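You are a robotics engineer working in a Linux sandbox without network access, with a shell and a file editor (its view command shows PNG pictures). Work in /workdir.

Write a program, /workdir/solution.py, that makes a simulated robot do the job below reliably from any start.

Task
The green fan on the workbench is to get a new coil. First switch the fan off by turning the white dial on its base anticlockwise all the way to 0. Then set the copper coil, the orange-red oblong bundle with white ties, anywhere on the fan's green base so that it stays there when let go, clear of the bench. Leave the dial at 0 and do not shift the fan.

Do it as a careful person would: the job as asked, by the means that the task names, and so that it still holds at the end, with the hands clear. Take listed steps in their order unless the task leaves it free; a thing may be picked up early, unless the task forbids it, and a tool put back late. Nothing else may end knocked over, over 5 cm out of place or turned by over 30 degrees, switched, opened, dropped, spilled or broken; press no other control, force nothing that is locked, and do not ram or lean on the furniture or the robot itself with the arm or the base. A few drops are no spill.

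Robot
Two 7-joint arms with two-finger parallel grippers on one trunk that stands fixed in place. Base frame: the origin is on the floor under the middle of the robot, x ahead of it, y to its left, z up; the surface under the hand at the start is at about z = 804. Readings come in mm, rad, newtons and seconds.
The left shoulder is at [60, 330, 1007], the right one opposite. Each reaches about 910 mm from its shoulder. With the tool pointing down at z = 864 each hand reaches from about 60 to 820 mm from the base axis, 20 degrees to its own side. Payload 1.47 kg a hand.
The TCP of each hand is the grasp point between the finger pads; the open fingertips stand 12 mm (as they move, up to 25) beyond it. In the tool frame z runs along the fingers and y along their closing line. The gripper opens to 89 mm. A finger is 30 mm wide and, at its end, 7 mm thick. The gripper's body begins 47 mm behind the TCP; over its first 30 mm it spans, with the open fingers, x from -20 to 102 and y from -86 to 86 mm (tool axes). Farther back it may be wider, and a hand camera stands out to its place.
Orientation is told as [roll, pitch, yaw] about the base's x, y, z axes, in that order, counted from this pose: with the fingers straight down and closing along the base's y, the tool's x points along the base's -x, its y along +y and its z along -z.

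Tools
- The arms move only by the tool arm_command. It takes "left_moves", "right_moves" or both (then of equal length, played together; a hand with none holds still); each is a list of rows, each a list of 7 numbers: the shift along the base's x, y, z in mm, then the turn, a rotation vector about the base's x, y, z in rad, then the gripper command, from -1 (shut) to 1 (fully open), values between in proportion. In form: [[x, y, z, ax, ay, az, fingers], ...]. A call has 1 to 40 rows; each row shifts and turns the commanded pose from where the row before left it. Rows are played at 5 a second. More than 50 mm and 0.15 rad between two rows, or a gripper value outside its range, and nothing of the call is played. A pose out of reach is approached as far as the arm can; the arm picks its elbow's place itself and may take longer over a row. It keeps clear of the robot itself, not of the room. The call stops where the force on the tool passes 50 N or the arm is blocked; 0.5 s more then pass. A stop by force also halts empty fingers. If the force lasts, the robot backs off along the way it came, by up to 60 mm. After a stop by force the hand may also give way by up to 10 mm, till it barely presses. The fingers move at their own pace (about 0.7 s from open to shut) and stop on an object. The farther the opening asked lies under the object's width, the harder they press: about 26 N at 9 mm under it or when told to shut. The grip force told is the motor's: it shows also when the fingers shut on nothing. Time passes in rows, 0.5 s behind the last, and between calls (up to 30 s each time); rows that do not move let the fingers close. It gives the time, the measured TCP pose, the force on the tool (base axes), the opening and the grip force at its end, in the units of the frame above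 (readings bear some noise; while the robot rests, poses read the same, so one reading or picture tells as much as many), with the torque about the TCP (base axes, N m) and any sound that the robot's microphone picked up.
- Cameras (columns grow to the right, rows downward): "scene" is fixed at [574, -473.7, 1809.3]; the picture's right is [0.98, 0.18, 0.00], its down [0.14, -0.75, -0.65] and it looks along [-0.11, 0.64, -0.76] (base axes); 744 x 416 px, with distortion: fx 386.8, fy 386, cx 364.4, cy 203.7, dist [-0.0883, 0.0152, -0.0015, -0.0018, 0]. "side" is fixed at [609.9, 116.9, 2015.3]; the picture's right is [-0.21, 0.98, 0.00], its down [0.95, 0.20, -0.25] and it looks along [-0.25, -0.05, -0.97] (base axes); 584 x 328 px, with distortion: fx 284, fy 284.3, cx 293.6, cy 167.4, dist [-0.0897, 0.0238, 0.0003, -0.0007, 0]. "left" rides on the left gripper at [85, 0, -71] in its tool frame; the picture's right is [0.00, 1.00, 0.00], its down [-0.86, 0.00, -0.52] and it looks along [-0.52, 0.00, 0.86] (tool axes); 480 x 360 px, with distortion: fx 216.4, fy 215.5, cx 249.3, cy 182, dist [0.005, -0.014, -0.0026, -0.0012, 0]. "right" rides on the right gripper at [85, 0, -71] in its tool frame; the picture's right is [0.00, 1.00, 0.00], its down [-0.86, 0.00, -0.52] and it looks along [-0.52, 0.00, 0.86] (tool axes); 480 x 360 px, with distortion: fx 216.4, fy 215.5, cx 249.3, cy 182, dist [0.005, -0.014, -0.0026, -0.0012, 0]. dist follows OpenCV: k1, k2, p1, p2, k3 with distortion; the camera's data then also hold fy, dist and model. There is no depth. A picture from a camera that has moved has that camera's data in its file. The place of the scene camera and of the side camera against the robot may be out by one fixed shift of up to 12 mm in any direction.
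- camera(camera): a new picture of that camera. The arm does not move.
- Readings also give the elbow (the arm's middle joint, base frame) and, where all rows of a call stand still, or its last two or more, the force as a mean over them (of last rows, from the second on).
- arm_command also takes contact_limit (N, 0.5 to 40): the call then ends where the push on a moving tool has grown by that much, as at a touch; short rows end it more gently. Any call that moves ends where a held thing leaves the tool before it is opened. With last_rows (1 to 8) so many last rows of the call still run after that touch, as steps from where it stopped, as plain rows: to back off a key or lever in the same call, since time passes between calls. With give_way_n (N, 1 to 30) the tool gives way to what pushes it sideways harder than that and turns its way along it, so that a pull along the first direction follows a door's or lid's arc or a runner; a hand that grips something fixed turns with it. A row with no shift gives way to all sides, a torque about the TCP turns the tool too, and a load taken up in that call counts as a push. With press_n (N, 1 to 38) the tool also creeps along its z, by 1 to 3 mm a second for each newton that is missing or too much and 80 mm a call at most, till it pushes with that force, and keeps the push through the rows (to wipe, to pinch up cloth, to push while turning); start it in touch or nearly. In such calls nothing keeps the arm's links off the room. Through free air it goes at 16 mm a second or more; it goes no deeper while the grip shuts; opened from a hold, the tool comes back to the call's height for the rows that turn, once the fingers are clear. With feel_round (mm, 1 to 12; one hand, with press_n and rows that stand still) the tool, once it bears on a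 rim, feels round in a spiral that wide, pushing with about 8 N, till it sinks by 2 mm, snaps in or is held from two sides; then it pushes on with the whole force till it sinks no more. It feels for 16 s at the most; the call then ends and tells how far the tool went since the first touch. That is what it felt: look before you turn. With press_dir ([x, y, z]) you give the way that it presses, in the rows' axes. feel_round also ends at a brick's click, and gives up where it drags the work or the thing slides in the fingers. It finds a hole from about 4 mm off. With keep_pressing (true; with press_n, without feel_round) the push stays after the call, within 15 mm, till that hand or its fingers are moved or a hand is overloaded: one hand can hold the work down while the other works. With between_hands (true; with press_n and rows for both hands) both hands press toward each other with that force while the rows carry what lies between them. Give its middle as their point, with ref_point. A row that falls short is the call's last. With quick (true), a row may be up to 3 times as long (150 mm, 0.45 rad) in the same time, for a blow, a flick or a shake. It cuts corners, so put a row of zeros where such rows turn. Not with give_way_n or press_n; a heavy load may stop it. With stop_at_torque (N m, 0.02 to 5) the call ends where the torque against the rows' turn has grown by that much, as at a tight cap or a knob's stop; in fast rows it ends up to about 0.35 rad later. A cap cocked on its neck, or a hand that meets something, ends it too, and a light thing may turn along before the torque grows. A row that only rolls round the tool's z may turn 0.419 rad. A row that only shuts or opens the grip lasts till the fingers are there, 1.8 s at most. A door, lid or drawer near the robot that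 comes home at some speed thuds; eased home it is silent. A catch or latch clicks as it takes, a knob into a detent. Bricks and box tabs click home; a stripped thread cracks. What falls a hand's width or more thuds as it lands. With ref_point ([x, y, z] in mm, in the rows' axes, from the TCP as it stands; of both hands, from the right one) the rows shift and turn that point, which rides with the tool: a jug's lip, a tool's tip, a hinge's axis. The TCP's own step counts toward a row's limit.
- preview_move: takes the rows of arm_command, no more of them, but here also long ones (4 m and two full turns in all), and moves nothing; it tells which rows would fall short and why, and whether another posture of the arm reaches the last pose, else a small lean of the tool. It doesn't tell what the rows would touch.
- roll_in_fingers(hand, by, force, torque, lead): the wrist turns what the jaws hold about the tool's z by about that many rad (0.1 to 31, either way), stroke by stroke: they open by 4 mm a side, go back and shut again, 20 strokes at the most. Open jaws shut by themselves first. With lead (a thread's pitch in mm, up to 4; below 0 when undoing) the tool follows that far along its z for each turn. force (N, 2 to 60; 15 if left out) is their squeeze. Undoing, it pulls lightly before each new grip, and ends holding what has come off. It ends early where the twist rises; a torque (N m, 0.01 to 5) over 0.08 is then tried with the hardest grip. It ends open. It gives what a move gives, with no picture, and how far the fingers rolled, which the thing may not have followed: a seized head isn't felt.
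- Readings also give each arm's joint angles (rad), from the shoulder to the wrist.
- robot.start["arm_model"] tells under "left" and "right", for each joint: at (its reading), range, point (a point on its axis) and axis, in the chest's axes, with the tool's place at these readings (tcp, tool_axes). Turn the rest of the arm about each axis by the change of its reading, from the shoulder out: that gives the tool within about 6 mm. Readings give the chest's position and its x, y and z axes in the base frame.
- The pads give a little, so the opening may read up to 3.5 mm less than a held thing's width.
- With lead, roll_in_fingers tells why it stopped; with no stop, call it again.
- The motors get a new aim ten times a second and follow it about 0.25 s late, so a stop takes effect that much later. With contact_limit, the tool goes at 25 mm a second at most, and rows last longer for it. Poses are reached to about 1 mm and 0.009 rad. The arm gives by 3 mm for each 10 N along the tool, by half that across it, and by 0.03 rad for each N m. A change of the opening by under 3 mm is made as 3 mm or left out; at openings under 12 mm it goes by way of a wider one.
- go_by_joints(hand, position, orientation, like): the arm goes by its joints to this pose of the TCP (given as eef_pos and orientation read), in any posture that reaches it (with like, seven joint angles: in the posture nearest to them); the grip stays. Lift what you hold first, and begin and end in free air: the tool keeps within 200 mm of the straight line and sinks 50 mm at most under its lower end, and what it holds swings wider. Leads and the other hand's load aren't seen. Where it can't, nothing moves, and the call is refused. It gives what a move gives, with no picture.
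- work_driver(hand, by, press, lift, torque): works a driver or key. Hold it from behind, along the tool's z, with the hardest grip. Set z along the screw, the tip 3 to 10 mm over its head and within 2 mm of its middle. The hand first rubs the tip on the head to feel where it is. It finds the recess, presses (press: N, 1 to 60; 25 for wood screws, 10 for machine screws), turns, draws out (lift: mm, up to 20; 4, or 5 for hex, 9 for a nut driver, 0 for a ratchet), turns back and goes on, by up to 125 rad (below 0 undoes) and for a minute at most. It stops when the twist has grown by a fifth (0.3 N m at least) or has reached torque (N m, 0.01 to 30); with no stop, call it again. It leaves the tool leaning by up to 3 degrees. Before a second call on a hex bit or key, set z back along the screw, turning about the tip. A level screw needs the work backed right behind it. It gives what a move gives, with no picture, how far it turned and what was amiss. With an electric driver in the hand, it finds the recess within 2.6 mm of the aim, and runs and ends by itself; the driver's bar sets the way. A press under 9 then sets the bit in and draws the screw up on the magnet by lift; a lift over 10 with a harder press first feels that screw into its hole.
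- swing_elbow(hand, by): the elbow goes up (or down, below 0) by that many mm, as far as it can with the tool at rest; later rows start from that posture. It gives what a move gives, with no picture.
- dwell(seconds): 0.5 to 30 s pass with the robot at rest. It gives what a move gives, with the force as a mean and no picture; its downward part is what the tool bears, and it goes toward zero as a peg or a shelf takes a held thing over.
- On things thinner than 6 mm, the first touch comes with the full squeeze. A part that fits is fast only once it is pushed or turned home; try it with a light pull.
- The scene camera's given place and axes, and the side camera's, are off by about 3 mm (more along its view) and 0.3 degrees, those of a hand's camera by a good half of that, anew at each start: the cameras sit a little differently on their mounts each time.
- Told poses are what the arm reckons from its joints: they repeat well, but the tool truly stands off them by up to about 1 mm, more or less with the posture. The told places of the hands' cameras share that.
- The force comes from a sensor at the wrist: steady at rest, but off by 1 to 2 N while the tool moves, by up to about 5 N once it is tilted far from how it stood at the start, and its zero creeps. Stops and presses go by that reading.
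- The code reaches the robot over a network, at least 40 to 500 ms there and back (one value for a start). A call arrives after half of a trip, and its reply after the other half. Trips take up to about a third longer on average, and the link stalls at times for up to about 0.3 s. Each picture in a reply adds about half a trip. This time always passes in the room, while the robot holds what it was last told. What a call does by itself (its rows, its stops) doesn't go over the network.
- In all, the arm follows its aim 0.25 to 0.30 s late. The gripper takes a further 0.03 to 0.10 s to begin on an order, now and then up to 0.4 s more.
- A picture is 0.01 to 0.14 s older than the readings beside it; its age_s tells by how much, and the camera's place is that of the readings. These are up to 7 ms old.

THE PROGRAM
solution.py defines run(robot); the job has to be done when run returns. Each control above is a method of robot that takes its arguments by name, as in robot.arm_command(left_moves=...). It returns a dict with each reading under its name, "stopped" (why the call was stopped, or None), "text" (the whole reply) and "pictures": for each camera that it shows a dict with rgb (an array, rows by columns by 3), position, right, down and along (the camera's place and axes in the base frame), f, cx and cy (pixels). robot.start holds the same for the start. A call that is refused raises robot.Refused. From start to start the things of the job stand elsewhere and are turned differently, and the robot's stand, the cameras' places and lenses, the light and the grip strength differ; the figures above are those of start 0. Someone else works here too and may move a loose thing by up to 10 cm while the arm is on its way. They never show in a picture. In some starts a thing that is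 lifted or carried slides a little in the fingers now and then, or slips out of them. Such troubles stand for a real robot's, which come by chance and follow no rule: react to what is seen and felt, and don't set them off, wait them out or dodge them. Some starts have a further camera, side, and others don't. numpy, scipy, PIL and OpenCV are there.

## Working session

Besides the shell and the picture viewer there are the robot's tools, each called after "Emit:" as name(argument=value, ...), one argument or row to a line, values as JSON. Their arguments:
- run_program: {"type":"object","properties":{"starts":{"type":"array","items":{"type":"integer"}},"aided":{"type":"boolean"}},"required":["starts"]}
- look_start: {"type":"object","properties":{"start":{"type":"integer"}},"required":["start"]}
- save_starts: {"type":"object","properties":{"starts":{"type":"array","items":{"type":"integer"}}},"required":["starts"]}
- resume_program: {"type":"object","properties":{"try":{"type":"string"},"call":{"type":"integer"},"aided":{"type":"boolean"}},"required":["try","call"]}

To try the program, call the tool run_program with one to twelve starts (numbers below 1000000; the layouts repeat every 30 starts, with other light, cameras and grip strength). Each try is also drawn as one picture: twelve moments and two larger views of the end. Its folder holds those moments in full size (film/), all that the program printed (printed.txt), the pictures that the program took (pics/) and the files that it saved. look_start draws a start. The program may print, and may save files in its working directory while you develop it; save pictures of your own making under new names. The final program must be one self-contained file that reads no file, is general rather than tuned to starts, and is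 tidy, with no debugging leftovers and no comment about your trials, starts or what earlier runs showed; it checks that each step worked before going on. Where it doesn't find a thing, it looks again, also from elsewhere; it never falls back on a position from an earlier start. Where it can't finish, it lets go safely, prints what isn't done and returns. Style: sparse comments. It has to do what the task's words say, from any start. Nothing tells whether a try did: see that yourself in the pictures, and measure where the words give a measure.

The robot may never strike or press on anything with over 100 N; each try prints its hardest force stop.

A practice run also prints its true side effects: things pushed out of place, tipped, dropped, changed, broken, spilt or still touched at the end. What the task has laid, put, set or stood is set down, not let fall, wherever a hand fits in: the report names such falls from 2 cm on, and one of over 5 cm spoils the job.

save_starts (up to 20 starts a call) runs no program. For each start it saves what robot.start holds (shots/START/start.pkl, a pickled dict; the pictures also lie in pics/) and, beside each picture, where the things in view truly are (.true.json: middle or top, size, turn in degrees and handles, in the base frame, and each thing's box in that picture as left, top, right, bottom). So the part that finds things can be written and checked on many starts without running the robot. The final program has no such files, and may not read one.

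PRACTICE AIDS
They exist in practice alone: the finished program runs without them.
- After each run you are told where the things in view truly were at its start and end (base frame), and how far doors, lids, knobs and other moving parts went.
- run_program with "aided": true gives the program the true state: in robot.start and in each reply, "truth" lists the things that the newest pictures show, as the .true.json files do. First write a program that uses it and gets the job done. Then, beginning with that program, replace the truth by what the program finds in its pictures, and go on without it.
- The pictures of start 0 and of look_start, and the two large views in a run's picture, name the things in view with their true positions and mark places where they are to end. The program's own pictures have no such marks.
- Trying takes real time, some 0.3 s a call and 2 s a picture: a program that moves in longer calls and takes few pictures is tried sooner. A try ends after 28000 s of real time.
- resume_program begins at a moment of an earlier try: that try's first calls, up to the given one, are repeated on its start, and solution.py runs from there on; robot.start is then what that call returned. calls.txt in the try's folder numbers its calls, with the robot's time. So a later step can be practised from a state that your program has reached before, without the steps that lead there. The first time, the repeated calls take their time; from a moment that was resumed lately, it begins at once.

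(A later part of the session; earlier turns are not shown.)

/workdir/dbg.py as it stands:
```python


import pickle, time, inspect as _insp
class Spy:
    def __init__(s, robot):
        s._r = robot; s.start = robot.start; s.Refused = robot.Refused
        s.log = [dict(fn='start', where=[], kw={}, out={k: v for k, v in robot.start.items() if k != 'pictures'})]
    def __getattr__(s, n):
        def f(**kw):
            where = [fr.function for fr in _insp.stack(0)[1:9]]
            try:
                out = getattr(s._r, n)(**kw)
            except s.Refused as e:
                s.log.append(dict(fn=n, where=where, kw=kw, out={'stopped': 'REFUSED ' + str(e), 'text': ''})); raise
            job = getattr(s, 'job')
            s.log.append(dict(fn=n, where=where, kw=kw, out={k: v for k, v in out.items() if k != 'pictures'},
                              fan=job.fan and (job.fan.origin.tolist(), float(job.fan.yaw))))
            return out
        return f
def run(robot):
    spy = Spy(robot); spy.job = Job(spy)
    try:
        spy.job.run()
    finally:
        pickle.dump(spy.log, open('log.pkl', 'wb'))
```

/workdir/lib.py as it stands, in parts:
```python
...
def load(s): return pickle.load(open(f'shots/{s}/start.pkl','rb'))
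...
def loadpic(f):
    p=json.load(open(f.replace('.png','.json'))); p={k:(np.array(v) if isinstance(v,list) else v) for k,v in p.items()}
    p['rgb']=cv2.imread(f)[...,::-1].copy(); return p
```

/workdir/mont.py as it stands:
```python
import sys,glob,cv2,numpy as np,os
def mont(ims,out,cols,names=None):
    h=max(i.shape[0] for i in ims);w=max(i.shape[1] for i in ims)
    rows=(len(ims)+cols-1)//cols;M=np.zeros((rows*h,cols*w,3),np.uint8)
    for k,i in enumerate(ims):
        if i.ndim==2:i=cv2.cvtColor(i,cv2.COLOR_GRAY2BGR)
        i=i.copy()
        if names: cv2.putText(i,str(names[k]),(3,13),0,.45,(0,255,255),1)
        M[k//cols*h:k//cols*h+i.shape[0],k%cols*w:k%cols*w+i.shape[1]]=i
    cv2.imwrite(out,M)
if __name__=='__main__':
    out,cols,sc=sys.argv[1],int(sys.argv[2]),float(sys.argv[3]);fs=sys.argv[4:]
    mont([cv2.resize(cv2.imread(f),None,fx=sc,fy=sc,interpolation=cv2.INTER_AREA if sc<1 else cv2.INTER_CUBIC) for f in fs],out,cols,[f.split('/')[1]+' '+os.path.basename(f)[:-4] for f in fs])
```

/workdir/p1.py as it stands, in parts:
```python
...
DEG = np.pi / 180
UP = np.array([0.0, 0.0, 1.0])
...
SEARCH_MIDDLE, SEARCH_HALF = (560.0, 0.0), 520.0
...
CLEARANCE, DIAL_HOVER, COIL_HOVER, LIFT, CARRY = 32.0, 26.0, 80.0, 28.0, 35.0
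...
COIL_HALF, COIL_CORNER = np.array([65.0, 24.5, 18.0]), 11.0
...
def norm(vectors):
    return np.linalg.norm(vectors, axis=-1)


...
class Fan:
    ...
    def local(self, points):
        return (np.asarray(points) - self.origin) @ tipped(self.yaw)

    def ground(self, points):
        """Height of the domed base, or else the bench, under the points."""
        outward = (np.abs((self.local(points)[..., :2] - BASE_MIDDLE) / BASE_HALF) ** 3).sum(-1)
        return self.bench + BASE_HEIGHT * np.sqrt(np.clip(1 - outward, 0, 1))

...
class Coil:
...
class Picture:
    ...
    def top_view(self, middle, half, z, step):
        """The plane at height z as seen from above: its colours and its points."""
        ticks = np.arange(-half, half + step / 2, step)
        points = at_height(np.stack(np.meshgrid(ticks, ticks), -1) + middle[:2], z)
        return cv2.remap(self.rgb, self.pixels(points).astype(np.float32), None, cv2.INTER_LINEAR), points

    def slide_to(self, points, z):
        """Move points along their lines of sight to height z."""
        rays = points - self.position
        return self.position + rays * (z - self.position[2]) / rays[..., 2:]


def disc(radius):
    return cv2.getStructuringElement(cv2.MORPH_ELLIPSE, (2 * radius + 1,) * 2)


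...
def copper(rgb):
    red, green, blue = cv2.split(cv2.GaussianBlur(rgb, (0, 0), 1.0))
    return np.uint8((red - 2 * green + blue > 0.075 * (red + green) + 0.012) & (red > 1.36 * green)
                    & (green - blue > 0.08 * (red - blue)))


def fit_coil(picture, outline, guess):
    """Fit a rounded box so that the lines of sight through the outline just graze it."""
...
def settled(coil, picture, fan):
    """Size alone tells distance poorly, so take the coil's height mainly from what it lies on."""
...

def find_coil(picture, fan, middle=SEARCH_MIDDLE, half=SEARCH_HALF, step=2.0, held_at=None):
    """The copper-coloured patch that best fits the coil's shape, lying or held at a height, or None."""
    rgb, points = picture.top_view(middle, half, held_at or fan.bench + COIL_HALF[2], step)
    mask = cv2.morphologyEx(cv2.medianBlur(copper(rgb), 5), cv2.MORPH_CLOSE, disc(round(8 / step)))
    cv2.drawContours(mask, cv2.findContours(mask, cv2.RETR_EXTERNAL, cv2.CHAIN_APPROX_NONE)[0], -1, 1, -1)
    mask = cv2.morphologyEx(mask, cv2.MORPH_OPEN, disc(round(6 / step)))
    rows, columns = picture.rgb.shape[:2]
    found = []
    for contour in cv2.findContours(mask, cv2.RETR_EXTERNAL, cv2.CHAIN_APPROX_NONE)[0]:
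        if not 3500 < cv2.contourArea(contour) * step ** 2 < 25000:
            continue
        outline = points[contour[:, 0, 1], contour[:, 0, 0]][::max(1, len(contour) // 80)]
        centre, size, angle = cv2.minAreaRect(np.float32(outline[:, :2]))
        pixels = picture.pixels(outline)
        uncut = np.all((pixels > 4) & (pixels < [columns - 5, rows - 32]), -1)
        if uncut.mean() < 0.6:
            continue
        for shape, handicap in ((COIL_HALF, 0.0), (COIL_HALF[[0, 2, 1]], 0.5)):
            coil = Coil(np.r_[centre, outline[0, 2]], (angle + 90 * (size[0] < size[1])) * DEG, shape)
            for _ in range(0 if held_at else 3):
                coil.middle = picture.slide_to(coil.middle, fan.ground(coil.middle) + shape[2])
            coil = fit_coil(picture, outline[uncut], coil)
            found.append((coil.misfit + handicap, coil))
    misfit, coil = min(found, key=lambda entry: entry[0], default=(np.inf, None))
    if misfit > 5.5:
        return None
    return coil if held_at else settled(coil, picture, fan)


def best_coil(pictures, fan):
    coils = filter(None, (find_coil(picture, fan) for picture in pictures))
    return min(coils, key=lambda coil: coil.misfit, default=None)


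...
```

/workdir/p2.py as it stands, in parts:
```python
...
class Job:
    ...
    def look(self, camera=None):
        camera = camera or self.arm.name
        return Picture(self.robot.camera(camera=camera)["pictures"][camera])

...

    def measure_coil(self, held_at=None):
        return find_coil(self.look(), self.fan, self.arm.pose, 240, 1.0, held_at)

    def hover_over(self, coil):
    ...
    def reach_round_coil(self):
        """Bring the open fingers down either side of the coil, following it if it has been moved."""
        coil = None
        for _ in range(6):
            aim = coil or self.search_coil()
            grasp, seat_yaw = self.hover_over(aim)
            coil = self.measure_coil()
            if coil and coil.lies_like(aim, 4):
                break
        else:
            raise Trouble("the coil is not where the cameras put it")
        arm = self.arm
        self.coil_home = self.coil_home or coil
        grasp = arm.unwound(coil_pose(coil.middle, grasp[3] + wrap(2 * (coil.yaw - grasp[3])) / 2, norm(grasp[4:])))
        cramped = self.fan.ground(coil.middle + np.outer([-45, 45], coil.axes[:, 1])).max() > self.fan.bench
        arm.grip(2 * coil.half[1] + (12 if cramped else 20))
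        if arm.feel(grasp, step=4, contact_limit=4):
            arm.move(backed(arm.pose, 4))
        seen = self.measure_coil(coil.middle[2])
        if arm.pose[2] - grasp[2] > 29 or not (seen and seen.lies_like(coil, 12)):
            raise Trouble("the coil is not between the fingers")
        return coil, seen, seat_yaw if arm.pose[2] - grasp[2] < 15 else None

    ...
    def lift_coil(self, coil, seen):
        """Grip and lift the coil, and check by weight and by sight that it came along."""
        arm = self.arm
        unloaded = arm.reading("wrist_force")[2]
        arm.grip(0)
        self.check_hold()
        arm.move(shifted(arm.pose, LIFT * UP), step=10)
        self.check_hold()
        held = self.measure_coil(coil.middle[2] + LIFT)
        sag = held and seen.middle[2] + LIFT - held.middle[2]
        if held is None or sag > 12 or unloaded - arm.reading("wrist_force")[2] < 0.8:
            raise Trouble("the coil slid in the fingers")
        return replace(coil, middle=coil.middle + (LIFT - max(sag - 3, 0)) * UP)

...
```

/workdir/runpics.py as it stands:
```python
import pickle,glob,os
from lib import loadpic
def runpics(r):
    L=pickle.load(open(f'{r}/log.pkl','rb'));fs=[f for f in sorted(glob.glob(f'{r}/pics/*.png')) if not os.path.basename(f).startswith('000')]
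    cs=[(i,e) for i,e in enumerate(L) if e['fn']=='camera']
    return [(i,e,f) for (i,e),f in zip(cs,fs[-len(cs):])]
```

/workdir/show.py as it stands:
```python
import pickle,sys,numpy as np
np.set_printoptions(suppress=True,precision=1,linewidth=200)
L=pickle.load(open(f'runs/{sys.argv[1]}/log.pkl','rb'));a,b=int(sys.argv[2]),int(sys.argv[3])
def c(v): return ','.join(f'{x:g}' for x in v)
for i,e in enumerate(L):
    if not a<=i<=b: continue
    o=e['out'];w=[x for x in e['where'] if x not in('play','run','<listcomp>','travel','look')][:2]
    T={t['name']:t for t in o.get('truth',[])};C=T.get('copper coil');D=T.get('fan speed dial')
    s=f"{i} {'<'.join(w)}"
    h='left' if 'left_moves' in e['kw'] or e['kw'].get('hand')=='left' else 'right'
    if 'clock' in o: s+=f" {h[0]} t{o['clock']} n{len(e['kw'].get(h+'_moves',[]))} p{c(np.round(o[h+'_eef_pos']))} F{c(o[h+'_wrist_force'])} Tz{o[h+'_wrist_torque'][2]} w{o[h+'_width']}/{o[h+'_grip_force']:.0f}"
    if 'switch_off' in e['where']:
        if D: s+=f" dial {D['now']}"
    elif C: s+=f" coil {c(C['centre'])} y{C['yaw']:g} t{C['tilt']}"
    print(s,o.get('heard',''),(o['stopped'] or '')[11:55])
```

```bash
cd /workdir && python3 show.py 009_start20 0 500 | grep -E "lift_coil|lay_coil" | cut -c1-170; cat t3.py; cat lib.py; cat runs/009_start20/printed.txt
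```

```text
36 grip<lift_coil l t62.4 n2 p488,-198,840 F0.7,-0.9,-0.5 Tz0.04 w47.9/28 coil 488,-205,826 y-172 t0  
37 move<lift_coil l t63.7 n3 p488,-198,867 F0,-0.8,-3.4 Tz0.0 w47.9/28 coil 488,-205,852 y-172 t0  
38 measure_coil<lift_coil coil 489,-205,853 y-172 t0  
62 grip<lift_coil l t95.3 n2 p491,-197,840 F0,-1.5,-0.4 Tz0.07 w47.9/28 coil 492,-204,826 y-172 t0  
63 move<lift_coil l t96.7 n3 p490,-198,869 F-1.3,-0.3,1 Tz0.01 w48.3/2 coil 491,-205,825 y-172 t0  
64 measure_coil<lift_coil coil 491,-205,826 y-172 t0  
88 grip<lift_coil l t126.1 n2 p493,-198,840 F-0.5,0.3,-0.4 Tz-0.06 w47.9/28 coil 493,-205,826 y-172 t0  
89 move<lift_coil l t127.4 n3 p493,-198,867 F-0.4,-0.9,-3.5 Tz0.03 w47.9/28 coil 494,-204,853 y-172 t0  
90 measure_coil<lift_coil coil 494,-204,853 y-172 t0  
114 grip<lift_coil l t159.1 n2 p496,-198,839 F-1,0.3,1.2 Tz0.06 w47.9/27 coil 496,-205,826 y-172 t0  
115 move<lift_coil l t160.4 n3 p496,-198,867 F0,-0.8,-3.6 Tz0.0 w47.9/28 coil 496,-204,853 y-172 t0  
116 measure_coil<lift_coil coil 496,-205,853 y-172 t0  
140 grip<lift_coil l t193.9 n2 p498,-199,840 F0.5,-0.9,-0.3 Tz0.05 w47.9/28 coil 498,-205,826 y-172 t0  
141 move<lift_coil l t195.2 n3 p497,-199,868 F-0.2,-0.6,-3.3 Tz0.02 w47.9/28 coil 498,-205,853 y-172 t0  
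142 measure_coil<lift_coil coil 498,-205,853 y-172 t0  
166 grip<lift_coil l t228.4 n2 p500,-197,839 F-0.7,0.3,0.5 Tz0.05 w47.9/28 coil 501,-205,826 y-172 t0  
167 move<lift_coil l t229.8 n3 p500,-197,866 F0,-0.6,-3.4 Tz0.01 w47.9/28 coil 501,-205,853 y-172 t0  
168 measure_coil<lift_coil coil 501,-205,853 y-172 t0  
192 grip<lift_coil l t261.4 n2 p504,-199,840 F-0.1,-1.2,0.3 Tz0.03 w47.9/28 coil 504,-205,826 y-172 t0  
193 move<lift_coil l t262.8 n3 p504,-199,867 F-0.1,-0.4,-3.5 Tz0.01 w47.9/27 coil 504,-205,853 y-172 t0  
194 measure_coil<lift_coil coil 504,-205,853 y-172 t0  
218 grip<lift_coil l t296.1 n2 p505,-199,841 F0.1,-0.7,0.5 Tz-0.03 w47.9/28 coil 505,-205,826 y-172 t0  
219 move<lift_coil l t297.4 n3 p505,-198,867 F-0.2,-0.1,-4 Tz0.02 w47.9/28 coil 506,-204,852 y-172 t0  
220 measure_coil<lift_coil coil 505,-205,853 y-172 t0  
245 grip<lift_coil l t331.7 n2 p508,-194,847 F-0.5,0.4,-0.7 Tz0.0 w47.9/28 coil 509,-204,826 y-172 t0  
246 move<lift_coil l t333.0 n3 p507,-194,875 F-0.3,-0.3,-3.6 Tz0.02 w47.9/28 coil 508,-204,853 y-172 t0  
247 measure_coil<lift_coil coil 508,-204,853 y-172 t0  
272 grip<lift_coil l t367.1 n2 p511,-193,847 F-0.2,-0.2,-0.4 Tz0.04 w47.9/28 coil 512,-203,826 y-172 t0  
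273 move<lift_coil l t368.4 n3 p510,-193,875 F-0.4,-0.4,-3.6 Tz0.03 w47.9/28 coil 511,-204,854 y-172 t0  
274 measure_coil<lift_coil coil 511,-204,853 y-172 t0  
299 grip<lift_coil l t401.2 n2 p512,-192,847 F-0.2,-0.3,-0.7 Tz0.0 w47.9/28 coil 513,-203,826 y-172 t0  
300 move<lift_coil l t402.5 n3 p511,-192,875 F-0.3,-0.6,-3.6 Tz0.03 w47.9/28 coil 513,-204,853 y-172 t0  
301 measure_coil<lift_coil coil 513,-204,853 y-172 t0  
302 move<lay_coil l t407.6 n20 p582,99,940 F-0.2,-0.3,-3.4 Tz0.03 w47.9/28 coil 589,90,918 y-142 t0  
303 feel<lay_coil l t411.6 n22 p582,100,905 F-0.6,0.1,-2.6 Tz0.02 w47.9/28 coil 589,91,884 y-142 t0  row 16 (left hand): the force on the tool ch
304 feel<lay_coil l t413.6 n20 p582,100,905 F-0.6,0.3,-2 Tz0.03 w47.9/28 coil 589,90,884 y-142 t0  row 7 (left hand): the force on the tool cha
305 grip<lay_coil l t414.9 n2 p582,100,905 F0,-0.1,-0.1 Tz0.01 w60.5/0 coil 589,90,883 y-142 t0  
306 move<lay_coil l t416.9 n6 p560,126,964 F0.1,0,-0.2 Tz-0.01 w60.5/0 coil 589,90,883 y-142 t0  
307 grip<lay_coil l t418.4 n2 p560,126,965 F0.1,-0.1,-0.1 Tz0.0 w88.4/0 coil 589,90,883 y-142 t0  
from p1 import *
from runpics import *
from mont import mont
np.set_printoptions(suppress=True,precision=1,linewidth=170)
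ims=[];n=[]
for r in sorted(glob.glob('runs/008*')):
    for i,e,f in runpics(r):
        if 'measure_coil' not in e['where']: continue
        fan=Fan(np.array(e['fan'][0]),e['fan'][1]);p=Picture(loadpic(f));c=find_coil(p,fan,p.position,260,1.)
        T={t['name']:t for t in e['out']['truth']}
        print(r,i,'fan',fan.origin-T['fan speed dial']['pivot']+2*UP,c and np.r_[c.middle-T['copper coil']['centre'],c.misfit,c.half[2],c.pitch/DEG])
        im=cv2.imread(f);cv2.drawContours(im,cv2.findContours(copper(p.rgb),1,1)[0],-1,(255,255,0),1);ims.append(cv2.resize(im,None,fx=.75,fy=.75,interpolation=cv2.INTER_AREA));n.append(f'{r[5:]} {i}')
mont(ims[:15],'v/a.png',5,n)
import json,pickle,glob,numpy as np,cv2
from tab import truth
def load(s): return pickle.load(open(f'shots/{s}/start.pkl','rb'))
def project(p,P):
    P=np.asarray(P,float); d=P-np.asarray(p['position'])
    z=d@np.asarray(p['along']); x=d@np.asarray(p['right'])/z; y=d@np.asarray(p['down'])/z
    k1,k2,p1,p2,k3=p['dist']; r=x*x+y*y; g=1+r*(k1+r*(k2+r*k3))
    return np.stack([p['cx']+p['f']*(x*g+2*p1*x*y+p2*(r+2*x*x)),p['cy']+p['fy']*(y*g+p1*(r+2*y*y)+2*p2*x*y)],-1)
def rect(p,o,a,ur,vr,res,dz=0):
    u=np.arange(*ur,res);v=np.arange(vr[1],vr[0],-res)
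    U,V=np.meshgrid(u,v)
    P=np.stack([o[0]+U*np.cos(a)-V*np.sin(a),o[1]+U*np.sin(a)+V*np.cos(a),U*0+o[2]+dz],-1)
    q=project(p,P).astype(np.float32)
    return cv2.remap(p['rgb'],q[...,0],q[...,1],cv2.INTER_CUBIC)
def loadpic(f):
    p=json.load(open(f.replace('.png','.json'))); p={k:(np.array(v) if isinstance(v,list) else v) for k,v in p.items()}
    p['rgb']=cv2.imread(f)[...,::-1].copy(); return p
Setback: the coil slid in the fingers
Setback: the coil slid in the fingers
Setback: the coil slid in the fingers
Setback: the coil slid in the fingers
Setback: the coil slid in the fingers
Setback: the coil slid in the fingers
Setback: the coil slid in the fingers
Setback: the coil slid in the fingers
Setback: the coil slid in the fingers
Setback: the coil slid in the fingers
The dial is at 0.
The coil lies on the fan's base.
```

```bash
cd /workdir && cat mont.py; cat > t4.py <<'E'
from p1 import *
from runpics import *
from mont import mont
import sys
np.set_printoptions(suppress=True,precision=1,linewidth=170)
ims=[];n=[]
r='runs/'+sys.argv[1]
for i,e,f in runpics(r):
    if 'measure_coil' not in e['where']: continue
    fan=Fan(np.array(e['fan'][0]),e['fan'][1]);p=Picture(loadpic(f))
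    T={t['name']:t for t in e['out']['truth']}
    c=find_coil(p,fan,p.position,260,1.,T['copper coil']['centre'][2])
    if len(ims)<12: print(i,'fan',fan.origin-T['fan speed dial']['pivot']+2*UP,c and np.r_[c.middle-T['copper coil']['centre'],c.misfit,c.half[2],c.pitch/DEG])
    im=cv2.imread(f);cv2.drawContours(im,cv2.findContours(copper(p.rgb),1,1)[0],-1,(255,255,0),1);ims.append(im);n.append(f'{r[5:]} {i}')
mont(ims[:9],'v/a.png',3,n)
E
python3 t4.py 009_start20
```

```text
import sys,glob,cv2,numpy as np,os
def mont(ims,out,cols,names=None):
    h=max(i.shape[0] for i in ims);w=max(i.shape[1] for i in ims)
    rows=(len(ims)+cols-1)//cols;M=np.zeros((rows*h,cols*w,3),np.uint8)
    for k,i in enumerate(ims):
        if i.ndim==2:i=cv2.cvtColor(i,cv2.COLOR_GRAY2BGR)
        i=i.copy()
        if names: cv2.putText(i,str(names[k]),(3,13),0,.45,(0,255,255),1)
        M[k//cols*h:k//cols*h+i.shape[0],k%cols*w:k%cols*w+i.shape[1]]=i
    cv2.imwrite(out,M)
if __name__=='__main__':
    out,cols,sc=sys.argv[1],int(sys.argv[2]),float(sys.argv[3]);fs=sys.argv[4:]
    mont([cv2.resize(cv2.imread(f),None,fx=sc,fy=sc,interpolation=cv2.INTER_AREA if sc<1 else cv2.INTER_CUBIC) for f in fs],out,cols,[f.split('/')[1]+' '+os.path.basename(f)[:-4] for f in fs])
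32 fan [1.  0.5 0. ] [ 2.4 -0.6  3.3  0.6 18.  -3.5]
35 fan [1.  0.5 0. ] [ 1.3  8.2 26.9  1.6 24.5  9.9]
38 fan [1.  0.5 0. ] [ 1.4  0.4  5.5  1.  18.  -7.7]
55 fan [1.  0.5 0. ] [ 3.   0.   2.7  0.6 18.  -1.4]
58 fan [1.  0.5 0. ] [ 3.  -0.2  2.8  0.5 18.  -2. ]
61 fan [1.  0.5 0. ] [ 1.4  9.5 62.1  1.7 24.5  2.3]
64 fan [1.  0.5 0. ] [ 2.6 -0.9  0.1  3.4 18.   1.1]
81 fan [1.  0.5 0. ] [ 2.4  0.5  3.   0.5 18.  -1. ]
84 fan [1.  0.5 0. ] [ 2.3  0.8  3.   0.6 18.  -0.4]
87 fan [1.  0.5 0. ] [ 1.   8.9 26.6  1.6 24.5  9.8]
90 fan [1.  0.5 0. ] [ 1.8 -0.   4.8  1.  18.  -5.3]
107 fan [1.  0.5 0. ] [ 2.3  0.5  2.5  0.6 18.  -1. ]
```

View /workdir/v/a.png

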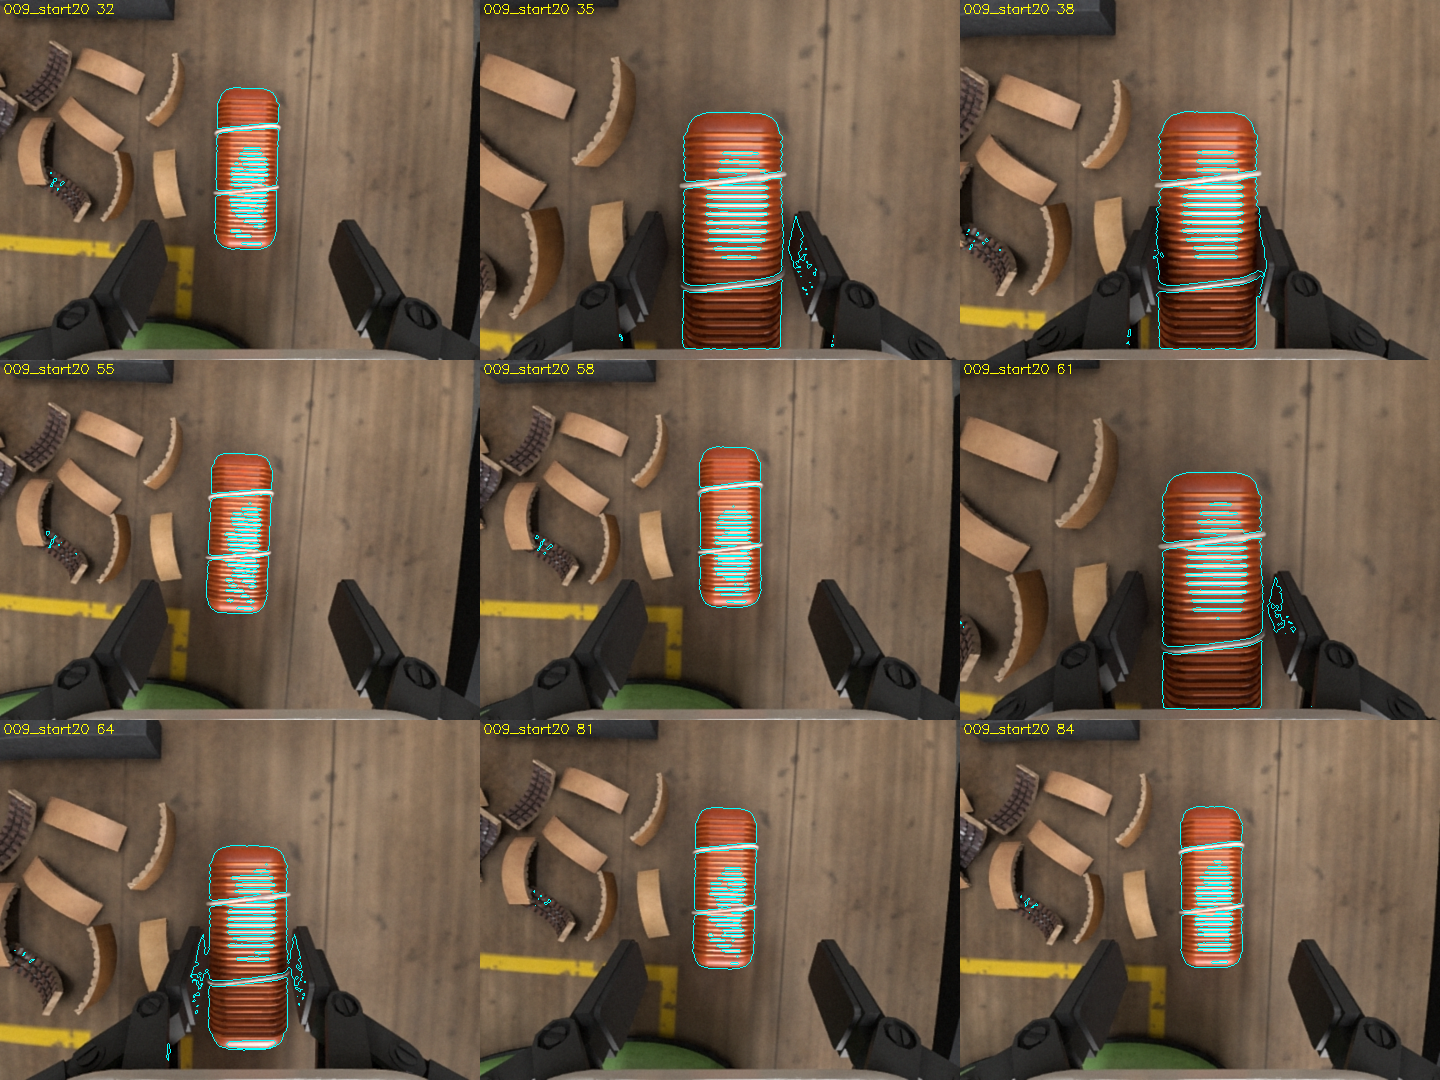

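```bash
cd /workdir && python3 - <<'E'
s=open('p1.py').read()
a=s.index('def find_coil(');b=s.index('def best_coil(')
s=s[:a]+'''def copper_outlines(picture, middle, half, z, step):
    """Outlines of the coil-sized copper patches, as points at height z."""
    rgb, points = picture.top_view(middle, half, z, step)
    mask = cv2.morphologyEx(cv2.medianBlur(copper(rgb), 5), cv2.MORPH_CLOSE, disc(round(8 / step)))
    cv2.drawContours(mask, cv2.findContours(mask, cv2.RETR_EXTERNAL, cv2.CHAIN_APPROX_NONE)[0], -1, 1, -1)
    mask = cv2.morphologyEx(mask, cv2.MORPH_OPEN, disc(round(6 / step)))
    return [points[contour[:, 0, 1], contour[:, 0, 0]][::max(1, len(contour) // 80)]
            for contour in cv2.findContours(mask, cv2.RETR_EXTERNAL, cv2.CHAIN_APPROX_NONE)[0]
            if 3500 < cv2.contourArea(contour) * step ** 2 < 25000]


def find_coil(picture, fan, middle=SEARCH_MIDDLE, half=SEARCH_HALF, step=2.0):
    """The copper-coloured patch that best fits the shape of the coil at rest, or None."""
    rows, columns = picture.rgb.shape[:2]
    found = []
    for outline in copper_outlines(picture, middle, half, fan.bench + COIL_HALF[2], step):
        centre, size, angle = cv2.minAreaRect(np.float32(outline[:, :2]))
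        pixels = picture.pixels(outline)
        uncut = np.all((pixels > 4) & (pixels < [columns - 5, rows - 32]), -1)
        if uncut.mean() < 0.6:
            continue
        for shape, handicap in ((COIL_HALF, 0.0), (COIL_HALF[[0, 2, 1]], 0.5)):
            coil = Coil(np.r_[centre, outline[0, 2]], (angle + 90 * (size[0] < size[1])) * DEG, shape)
            for _ in range(3):
                coil.middle = picture.slide_to(coil.middle, fan.ground(coil.middle) + shape[2])
            coil = fit_coil(picture, outline[uncut], coil)
            found.append((coil.misfit + handicap, coil))
    misfit, coil = min(found, key=lambda entry: entry[0], default=(np.inf, None))
    return settled(coil, picture, fan) if misfit < 5.5 else None


def track_coil(picture, coil):
    """Refit a coil that is between the fingers, or None. Only its free end counts: the pads mirror its colour."""
    ends = [outline[picture.pixels(outline)[:, 1] < 0.53 * len(picture.rgb)]
            for outline in copper_outlines(picture, coil.middle, 140, coil.middle[2], 1.0)]
    fits = [fit_coil(picture, end, coil) for end in ends if len(end) > 12]
    return min((fit for fit in fits if fit.misfit < 3), key=lambda fit: fit.misfit, default=None)


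'''+s[b:]
open('p1.py','w').write(s)
E
cat > t4.py <<'E'
from p1 import *
from runpics import *
from mont import mont
import sys
np.set_printoptions(suppress=True,precision=1,linewidth=170)
for r in sorted(sum([glob.glob('runs/'+a) for a in sys.argv[1:]],[])):
  P=runpics(r);L=pickle.load(open(f'{r}/log.pkl','rb'))
  for i,e,f in P:
    if 'measure_coil' not in e['where'] and 'track' not in ''.join(e['where']): continue
    if not ('lift_coil' in e['where'] or 'feel' in L[i-1]['where']): continue
    p=Picture(loadpic(f))
    T={t['name']:t for t in e['out']['truth']};C=T['copper coil']
    g=Coil(np.array(C['centre'],float),C['yaw']*DEG+90*DEG,COIL_HALF)
    if 'lift_coil' in e['where']: g.middle[2]=e['fan'][0][2]-58+18+28
    c=track_coil(p,g)
    print(r[5:],i,'lift_coil' in e['where'],c and np.r_[c.middle-C['centre'],c.misfit,c.pitch/DEG,(c.yaw-g.yaw)/DEG],round(C['centre'][2]-g.middle[2]),C['tilt'])
E
python3 t4.py '009*' '008*'
```

```text
008_start23 35 False [ 0.6 -1.5 -0.1  0.4  2.8 -0.2] 0 0
008_start23 54 False [-0.6 -1.3 -2.3  0.5  0.1  0.9] 0 0
008_start23 70 False [ 1.2 -0.8 -2.8  0.5  8.8 -0.6] 0 14
008_start34 36 False [-1.6  0.8  7.   0.5 -4.2 -0.5] 0 0
008_start51 35 False [-0.6  2.4 -2.8  0.6 -2.1 -0.4] 0 0
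008_start51 48 False [-0.3  3.6 -6.4  0.4 -3.2 -1.1] 0 0
009_start12 40 False [ 3.2  1.1  8.2  0.4  7.4 -1. ] 0 0
009_start12 43 True [ 3.2  2.2  6.6  0.5  6.7 -0.6] -2 0
009_start20 35 False [ 1.6 -0.2  1.4  0.4  1.   0.7] 0 0
009_start20 38 True [ 1.3 -0.   1.8  0.4  4.8  0.1] -1 0
009_start20 61 False [ 2.9 -0.1  4.1  0.5  6.1  0.7] 0 0
009_start20 64 True [ 2.5 -0.4  3.5  0.6  7.1 -0.4] -28 0
009_start20 87 False [ 2.4  0.4 -0.4  0.4 -0.9 -0.9] 0 0
009_start20 90 True [ 2.3 -0.4  0.7  0.5  2.  -0.4] -1 0
009_start20 113 False [ 1.8 -0.1  4.9  0.5  6.6  0.5] 0 0
009_start20 116 True [ 2.2  0.3 -0.2  0.4  0.3  0.4] -1 0
009_start20 139 False [ 3.  -0.3  3.9  0.5  5.5 -0.5] 0 0
009_start20 142 True [ 1.7 -0.3 -0.2  0.5  0.8  1. ] -1 0
009_start20 165 False [ 3.1 -0.1 -0.1  0.4 -0.5 -0.5] 0 0
009_start20 168 True [1.8 0.2 0.2 0.5 1.2 1.1] -1 0
009_start20 191 False [2.8 0.1 1.8 0.5 0.8 0.3] 0 0
009_start20 194 True [1.9 0.6 2.4 0.5 3.3 1.1] -1 0
009_start20 217 False [2.4 0.3 2.4 0.4 2.  0.6] 0 0
009_start20 220 True [2.5 0.3 0.6 0.4 2.  0.7] -1 0
009_start20 247 True [ 1.7 -0.   0.7  0.4  2.   1.1] -1 0
009_start20 274 True [ 2.   0.3 -1.1  0.5 -1.4  0.9] -1 0
009_start20 301 True [1.4 0.3 1.7 0.4 2.5 1.5] -1 0
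009_start23 38 False [-0.5 -0.8 -0.6  0.5  1.4  1. ] 0 0
009_start23 41 True [-1.3 -1.5 -3.8  0.5  1.1  0.5] 0 0
009_start23 64 False [ 0.8 -1.4  0.4  0.5  4.6 -0.4] 0 0
009_start23 67 True [ 0.5 -1.8 -3.4  0.5  0.8 -0. ] -1 0
009_start26 38 False [-2.1 -1.5  0.5  0.4 -6.2 -0.7] 0 0
009_start26 41 True [-1.7 -2.   0.9  0.4 -8.4 -1.1] -1 0
```

```bash
cd /workdir && python3 show.py 009_start20 238 245; python3 - <<'E'
import pickle
L=pickle.load(open('/workdir/runs/009_start20/log.pkl','rb'))
print(L[242]['out']['text'][:900])
for t in L[242]['out']['truth']: print({k:v for k,v in t.items() if k in('name','centre','size','yaw')})
E
python3 - <<'E'
import sys;sys.path.insert(0,'/workdir')
from runpics import *
from mont import mont
import cv2
ims=[cv2.imread(f) for i,e,f in runpics('runs/009_start20') if i in (240,244,298)]
mont(ims,'v/a.png',3)
E
```

```text
238 can_move<hover_over coil 506,-204,825 y-172 t0  
239 move<hover_over l t322.0 n1 p502,-158,908 F0,-0.2,-0.5 Tz0.01 w88.4/0 coil 506,-204,825 y-172 t0  
240 measure_coil<reach_round_coil coil 506,-204,825 y-172 t0  
241 grip<reach_round_coil l t323.7 n2 p502,-158,909 F-0.3,-0.4,-0.5 Tz0.03 w68.3/0 coil 506,-204,825 y-172 t0  
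242 feel<reach_round_coil l t328.8 n21 p508,-196,845 F-0.4,-0.6,0.3 Tz0.01 w68.3/0 coil 506,-204,825 y-172 t0  row 21 (left hand): the force on the tool ch
243 move<reach_round_coil l t329.8 n1 p507,-193,847 F-0.4,-0.4,-0.7 Tz0.03 w68.3/0 coil 506,-204,825 y-172 t0  
244 measure_coil<reach_round_coil coil 506,-204,825 y-172 t0  
245 grip<lift_coil l t331.7 n2 p508,-194,847 F-0.5,0.4,-0.7 Tz0.0 w47.9/28 coil 509,-204,826 y-172 t0  
clock: 328.8
left_eef_pos: [508.2, -196.1, 844.8]
left_orientation: [0.0, 0.524, 1.719]
left_wrist_force: [-0.4, -0.6, 0.3]
left_wrist_torque: [0.0, -0.08, 0.01]
left_width: 68.3
left_grip_force: 0.3
left_joint angles: [1.211, 0.716, -0.504, 1.604, 1.059, 0.675, -1.325]
left_elbow: [164.0, 126.0, 1197.9]
right_eef_pos: [269.7, -329.3, 1317.1]
right_orientation: [-0.002, -0.002, 0.525]
right_wrist_force: [0.1, 0.3, -0.2]
right_wrist_torque: [-0.03, 0.0, 0.01]
right_width: 88.7
right_grip_force: 0.0
right_joint angles: [-0.88, -0.557, 0.351, 1.367, 0.244, 2.286, 2.199]
right_elbow: [2.0, -230.9, 1282.0]
left joints allow a turn about the tool's z of: [2.967, -4.363]
chest position: [0.1, 0.0, 1006.9]
chest axes: [[1.0, 0.0, 0.0], [0.0, 1.0, 0.0], [0.0, 0.0, 1.0]]
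stopped in row 21 (left hand): the force on the tool changed by as much as was asked; the commanded pose now lies on the row's l
{'name': 'fan speed dial', 'centre': [520.0, 72.0, 874.0]}
{'name': 'copper coil', 'centre': [506.0, -204.0, 825.0], 'size': [48.0, 130.0, 36.0], 'yaw': -172.0}
{'name': 'floor fan', 'centre': [587.0, 90.0, 1007.0], 'size': [312.0, 370.0, 399.0], 'yaw': 80.0}
{'name': 'clutch lining', 'centre': [555.0, -183.0, 814.0], 'size': [62.0, 20.0, 13.0], 'yaw': -73.0}
{'name': 'clutch lining', 'centre': [563.0, -261.0, 817.0], 'size': [62.0, 20.0, 13.0], 'yaw': -104.0}
{'name': 'clutch lining', 'centre': [595.0, -173.0, 817.0], 'size': [62.0, 20.0, 13.0], 'yaw': -92.0}
{'name': 'clutch lining', 'centre': [633.0, -224.0, 814.0], 'size': [62.0, 20.0, 13.0], 'yaw': -29.0}
{'name': 'clutch lining', 'centre': [623.0, -275.0, 814.0], 'size': [62.0, 20.0, 13.0], 'yaw': -14.0}
{'name': 'clutch lining', 'centre': [643.0, -158.0, 815.0], 'size': [62.0, 20.0, 13.0], 'yaw': -24.0}
{'name': 'clutch lining', 'centre': [674.0, -193.0, 818.0], 'size': [62.0, 20.0, 13.0], 'yaw': -81.0}
{'name': 'clutch lining', 'centre': [677.0, -260.0, 814.0], 'size': [62.0, 20.0, 13.0], 'yaw': -114.0}
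{'name': 'dressing stick', 'centre': [649.0, -335.0, 820.0], 'size': [150.0, 25.0, 25.0], 'yaw': 7.0}
{'name': 'clutch lining', 'centre': [717.0, -213.0, 819.0], 'size': [62.0, 20.0, 13.0], 'yaw': -128.0}
{'name': 'clutch lining', 'centre': [734.0, -202.0, 820.0], 'size': [62.0, 20.0, 13.0], 'yaw': -73.0}
{'name': 'clutch lining', 'centre': [741.0, -208.0, 814.0], 'size': [62.0, 20.0, 13.0], 'yaw': -117.0}
{'name': 'clutch lining', 'centre': [753.0, -200.0, 822.0], 'size': [62.0, 20.0, 13.0], 'yaw': -90.0}
```

View /workdir/v/a.png

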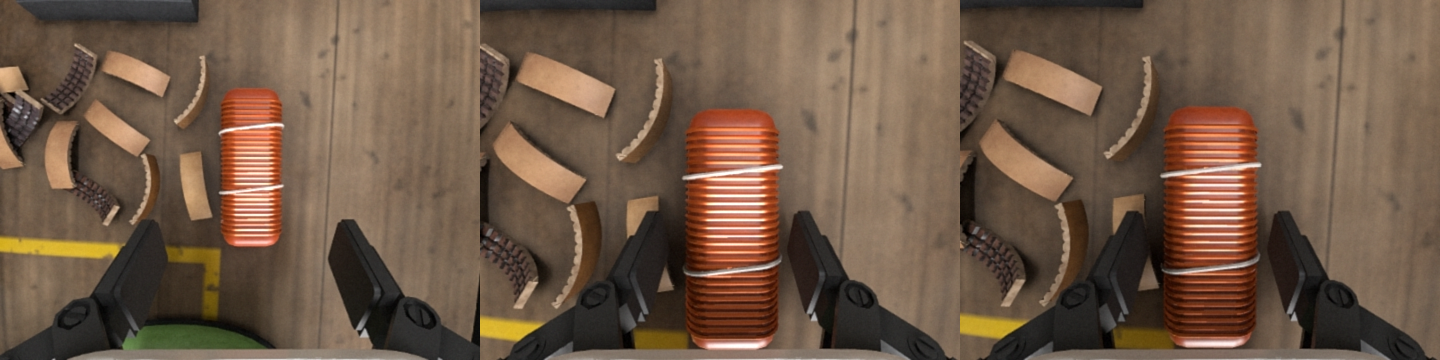

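```bash
cd /workdir && python3 - <<'E'
s=open('p2.py').read()
s=s.replace('''    def measure_coil(self, held_at=None):
        return find_coil(self.look(), self.fan, self.arm.pose, 240, 1.0, held_at)
''','''    def measure_coil(self):
        return find_coil(self.look(), self.fan, self.arm.pose, 240, 1.0)
''')
s=s.replace("seen = self.measure_coil(coil.middle[2])","seen = track_coil(self.look(), coil)")
s=s.replace("held = self.measure_coil(coil.middle[2] + LIFT)","held = track_coil(self.look(), replace(coil, middle=coil.middle + LIFT * UP))")
s=s.replace("(12 if cramped else 20)","(12 if cramped else 17)")
open('p2.py','w').write(s)
E
cat p1.py p2.py dbg.py > solution.py
python3 show.py 009_start12 5 60 | grep -v "^[0-9]* search" | cut -c1-175; python3 - <<'E'
import pickle
L=pickle.load(open('/workdir/runs/009_start12/log.pkl','rb'))
for t in L[-3]['out']['truth'][:3]: print(t)
E
ls runs/009_start12
```

```text
5 move<use r t3.4 n8 p270,-330,1317 F0.1,0.1,0.1 Tz0.0 w88.7/0 dial 80.0  
6 move<overlook_fan l t6.7 n13 p348,123,988 F-0.2,-0.2,0 Tz-0.01 w88.7/0 dial 80.0  
7 raise_elbow<approach_dial l t7.6 n0 p348,123,988 F0.1,-0.1,0.1 Tz0.0 w88.7/0 dial 80.0  
8 measure_fan<approach_dial dial 80.0  
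9 move<centre_on_dial l t12.0 n18 p444,109,918 F-0.2,-0.3,0.3 Tz0.0 w88.7/0 dial 80.0  
10 measure_fan<centre_on_dial dial 80.0  
11 move<centre_on_dial l t15.2 n12 p445,104,918 F0,0,0.1 Tz-0.01 w88.7/0 dial 80.0  
12 measure_fan<centre_on_dial dial 80.0  
13 move<switch_off l t16.1 n1 p445,108,919 F-0.1,-0.4,0.2 Tz0.0 w88.7/0 dial 80.0  
14 grip<switch_off l t17.7 n2 p445,108,919 F0,-0.5,0.1 Tz-0.01 w19.5/0 dial 80.0  
15 move<switch_off l t18.5 n1 p446,108,915 F-0.2,-0.1,0.2 Tz0.0 w19.5/0 dial 80.0  
16 feel<switch_off l t23.6 n31 p448,111,892 F0.1,0,0.8 Tz0.0 w19.5/0 dial 80.0  row 22 (left hand): the force on the tool ch
17 move<switch_off l t24.5 n1 p448,111,894 F-0.1,-0.1,0 Tz-0.01 w19.5/0 dial 80.0  
18 grip<switch_off l t25.7 n2 p448,111,894 F-0.1,0.1,0 Tz-0.01 w12.7/0 dial 80.0  
19 feel<switch_off l t31.3 n25 p448,111,894 F0.1,0,0 Tz0.0 w12.7/0 dial 0.0 click, click 
20 feel<switch_off l t36.8 n23 p448,111,894 F0,-0.1,0.2 Tz-0.06 w13.6/3 dial -0.0  row 23 (left hand): the torque grew by the a
21 grip<switch_off l t38.0 n2 p448,111,894 F0.1,-0.3,0.1 Tz0.01 w21.7/0 dial -0.0  
22 move<switch_off l t39.0 n2 p445,108,924 F0.1,-0.1,0 Tz-0.01 w21.7/0 dial -0.0  
23 grip<switch_off l t40.6 n2 p445,108,924 F0.3,-0.1,0 Tz0.0 w88.7/0 dial -0.0  
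24 measure_fan<switch_off dial -0.0  
25 move<overlook_fan l t44.9 n18 p346,121,987 F0.2,-0.3,0.1 Tz-0.01 w88.7/0 dial -0.0  
30 can_move<hover_over coil 423,-186,816 y-49 t0  
31 move<hover_over l t54.4 n40 p374,-149,919 F0.1,-0.1,0 Tz0.0 w88.7/0 coil 423,-186,816 y-49 t0  
32 move<hover_over l t57.2 n11 p382,-221,901 F0.2,-0.3,-0.4 Tz0.02 w88.7/0 coil 423,-186,816 y-49 t0  
33 move<hover_over l t58.0 n1 p384,-220,898 F0.1,-0.2,0 Tz0.01 w88.7/0 coil 423,-186,816 y-49 t0  
34 measure_coil<reach_round_coil coil 423,-186,816 y-49 t0  
35 can_move<hover_over coil 423,-186,816 y-49 t0  
36 move<hover_over l t59.1 n1 p391,-215,899 F-0.3,-0.3,0.1 Tz0.01 w88.7/0 coil 423,-186,816 y-49 t0  
37 measure_coil<reach_round_coil coil 423,-186,816 y-49 t0  
38 grip<reach_round_coil l t60.4 n2 p391,-215,899 F-0.2,-0.3,0.2 Tz0.01 w68.8/0 coil 423,-186,816 y-49 t0  
39 feel<reach_round_coil l t65.2 n21 p423,-187,830 F-0.1,-0.2,0 Tz0.01 w68.8/0 coil 423,-186,816 y-49 t0  
40 measure_coil<reach_round_coil coil 423,-186,816 y-49 t0  
41 grip<lift_coil l t67.1 n2 p423,-187,830 F-0.3,-0.8,0.2 Tz-0.01 w48.0/28 coil 423,-187,816 y-49 t0  
42 move<lift_coil l t68.3 n3 p422,-187,857 F-0.3,-0.3,-2.9 Tz0.0 w48.0/28 coil 422,-187,843 y-50 t0  
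43 measure_coil<lift_coil coil 422,-187,843 y-50 t0  
44 move<lay_coil l t74.1 n25 p489,166,922 F0.2,-0.3,-3.3 Tz0.0 w48.0/28 coil 488,165,907 y-110 t1  
45 feel<lay_coil l t78.0 n19 p490,169,888 F0,0,-2.6 Tz-0.01 w48.0/28 coil 489,168,874 y-109 t0  row 17 (left hand): the force on the tool ch
46 grip<lay_coil l t79.2 n2 p489,168,888 F0.1,-0.1,-0.2 Tz0.0 w60.5/0 coil 489,168,874 y-109 t0  
47 move<lay_coil l t81.0 n6 p456,180,949 F0.2,0.1,0 Tz-0.01 w60.5/0 coil 489,168,874 y-109 t0  
48 grip<lay_coil l t82.2 n2 p456,180,949 F0.1,-0.2,0 Tz0.0 w88.3/0 coil 489,168,874 y-109 t0  
49 move<overlook_fan l t90.1 n36 p349,118,985 F0.2,-0.3,0.2 Tz-0.01 w88.3/0 coil 489,168,874 y-109 t0  
50 measure_fan<inspect coil 489,168,874 y-109 t0  
51 measure_coil<inspect coil 489,168,874 y-109 t0  
52 move<use l t93.8 n14 p270,330,1317 F0.3,0.1,0 Tz-0.01 w88.3/0 coil 489,168,874 y-109 t0  
{'name': 'fan speed dial', 'centre': [450.0, 113.0, 865.0], 'handles': [[450.0, 113.0, 870.0]], 'moves': 'turns', 'axis': [0.0, 0.0, -1.0], 'pivot': [450.0, 113.0, 858.0], 'now': 0.0, 'shut_open': [0.0, 120.0]}
{'name': 'copper coil', 'centre': [489.0, 168.0, 874.0], 'size': [48.0, 130.0, 36.0], 'yaw': -109.0, 'tilt': 0, 'foot_top_z': [856.0, 892.0]}
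{'name': 'floor fan', 'centre': [497.0, 164.0, 998.0], 'size': [312.0, 370.0, 399.0], 'yaw': 112.0, 'tilt': 0, 'foot_top_z': [798.0, 1197.0]}
calls.txt
film
film.png
log.pkl
pics
printed.txt
solution.py
```

```bash
cd /workdir && cat > audit.py <<'E'
import pickle,sys,glob,numpy as np
from p1 import *
np.set_printoptions(suppress=True,precision=1,linewidth=200)
for r in sorted(sum([glob.glob('runs/'+a) for a in sys.argv[1:]],[])):
    L=pickle.load(open(f'{r}/log.pkl','rb'))
    def T(e,n): return next((t for t in e['out'].get('truth',[]) if t['name']==n),None)
    s=f"{r[5:]} n{len(L)} t{[e['out']['clock'] for e in L if 'clock' in e['out']][-1]:.0f}"
    F=[(max(np.linalg.norm(e['out'][h+'_wrist_force']) for h in('left','right')),i) for i,e in enumerate(L) if 'left_wrist_force' in e['out']]
    s+=" Fmax %.1f@%d"%max(F)
    for i,e in enumerate(L):
        w=e['where'];o=e['out']
        h='left' if 'left_moves' in e['kw'] else 'right'
        if e['kw'].get('stop_at_torque')==0.08:
            D=T(e,'fan speed dial')
            s+=f" |{h[0]} Tz{o[h+'_wrist_torque'][2]}"+(f" err{np.array(e['fan'][0])-D['pivot']+2*UP} d{D['now']}" if D else '')
        if 'lay_coil' in w and 'grip' in w and 'feel' in L[i-1]['where']:
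            a,b=T(L[i-1],'copper coil'),T(L[min(i+2,len(L)-1)],'copper coil')
            s+=f" |{h[0]} Fz{L[i-1]['out'][h+'_wrist_force'][2]}"
            if a and b: s+=f" rel{np.array(b['centre'])-a['centre']} tilt{a['tilt']}>{b['tilt']} at{Fan(np.array(e['fan'][0]),e['fan'][1]).local(b['centre'])}"
        if o.get('stopped') and 'feel' not in w: s+=f" STOP@{i}"
    print(s)
    P=[l.strip()[9:60] for l in open(f'{r}/printed.txt') if not l.startswith('The ')]
    if P: print('    ',P)
E
python3 audit.py '009*'
```

```text
009_start12 n53 t94 Fmax 3.3@44 |l Tz-0.06 err[ 1.  -0.2  0.6] d-0.0 |l Fz-2.6 rel[0. 0. 0.] tilt0>0 at[66.8  6.2 17.4]
009_start20 n316 t431 Fmax 4.0@219 |l Tz-0.07 err[1.  0.5 0. ] d-0.0 |l Fz-2.0 rel[ 0.  0. -1.] tilt0>0 at[70.  -4.9 17. ]
     ['the coil slid in the fingers', 'the coil slid in the fingers', 'the coil slid in the fingers', 'the coil slid in the fingers', 'the coil slid in the fingers', 'the coil slid in the fingers', 'the coil slid in the fingers', 'the coil slid in the fingers', 'the coil slid in the fingers', 'the coil slid in the fingers']
009_start23 n82 t146 Fmax 3.0@66 |l Tz-0.07 err[0.8 0.1 0.6] d-0.0 STOP@42 |l Fz-2.2 rel[0. 0. 0.] tilt0>0 at[67.3 -0.1 17.4]
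     ['stopped in row 7 (left hand): the held thing left t']
009_start26 n53 t97 Fmax 3.0@40 |l Tz-0.03 err[ 0.2 -1.9  1.2] d-0.0 |l Fz-1.0 rel[0. 0. 0.] tilt0>0 at[71.1  0.5 16.8]
```

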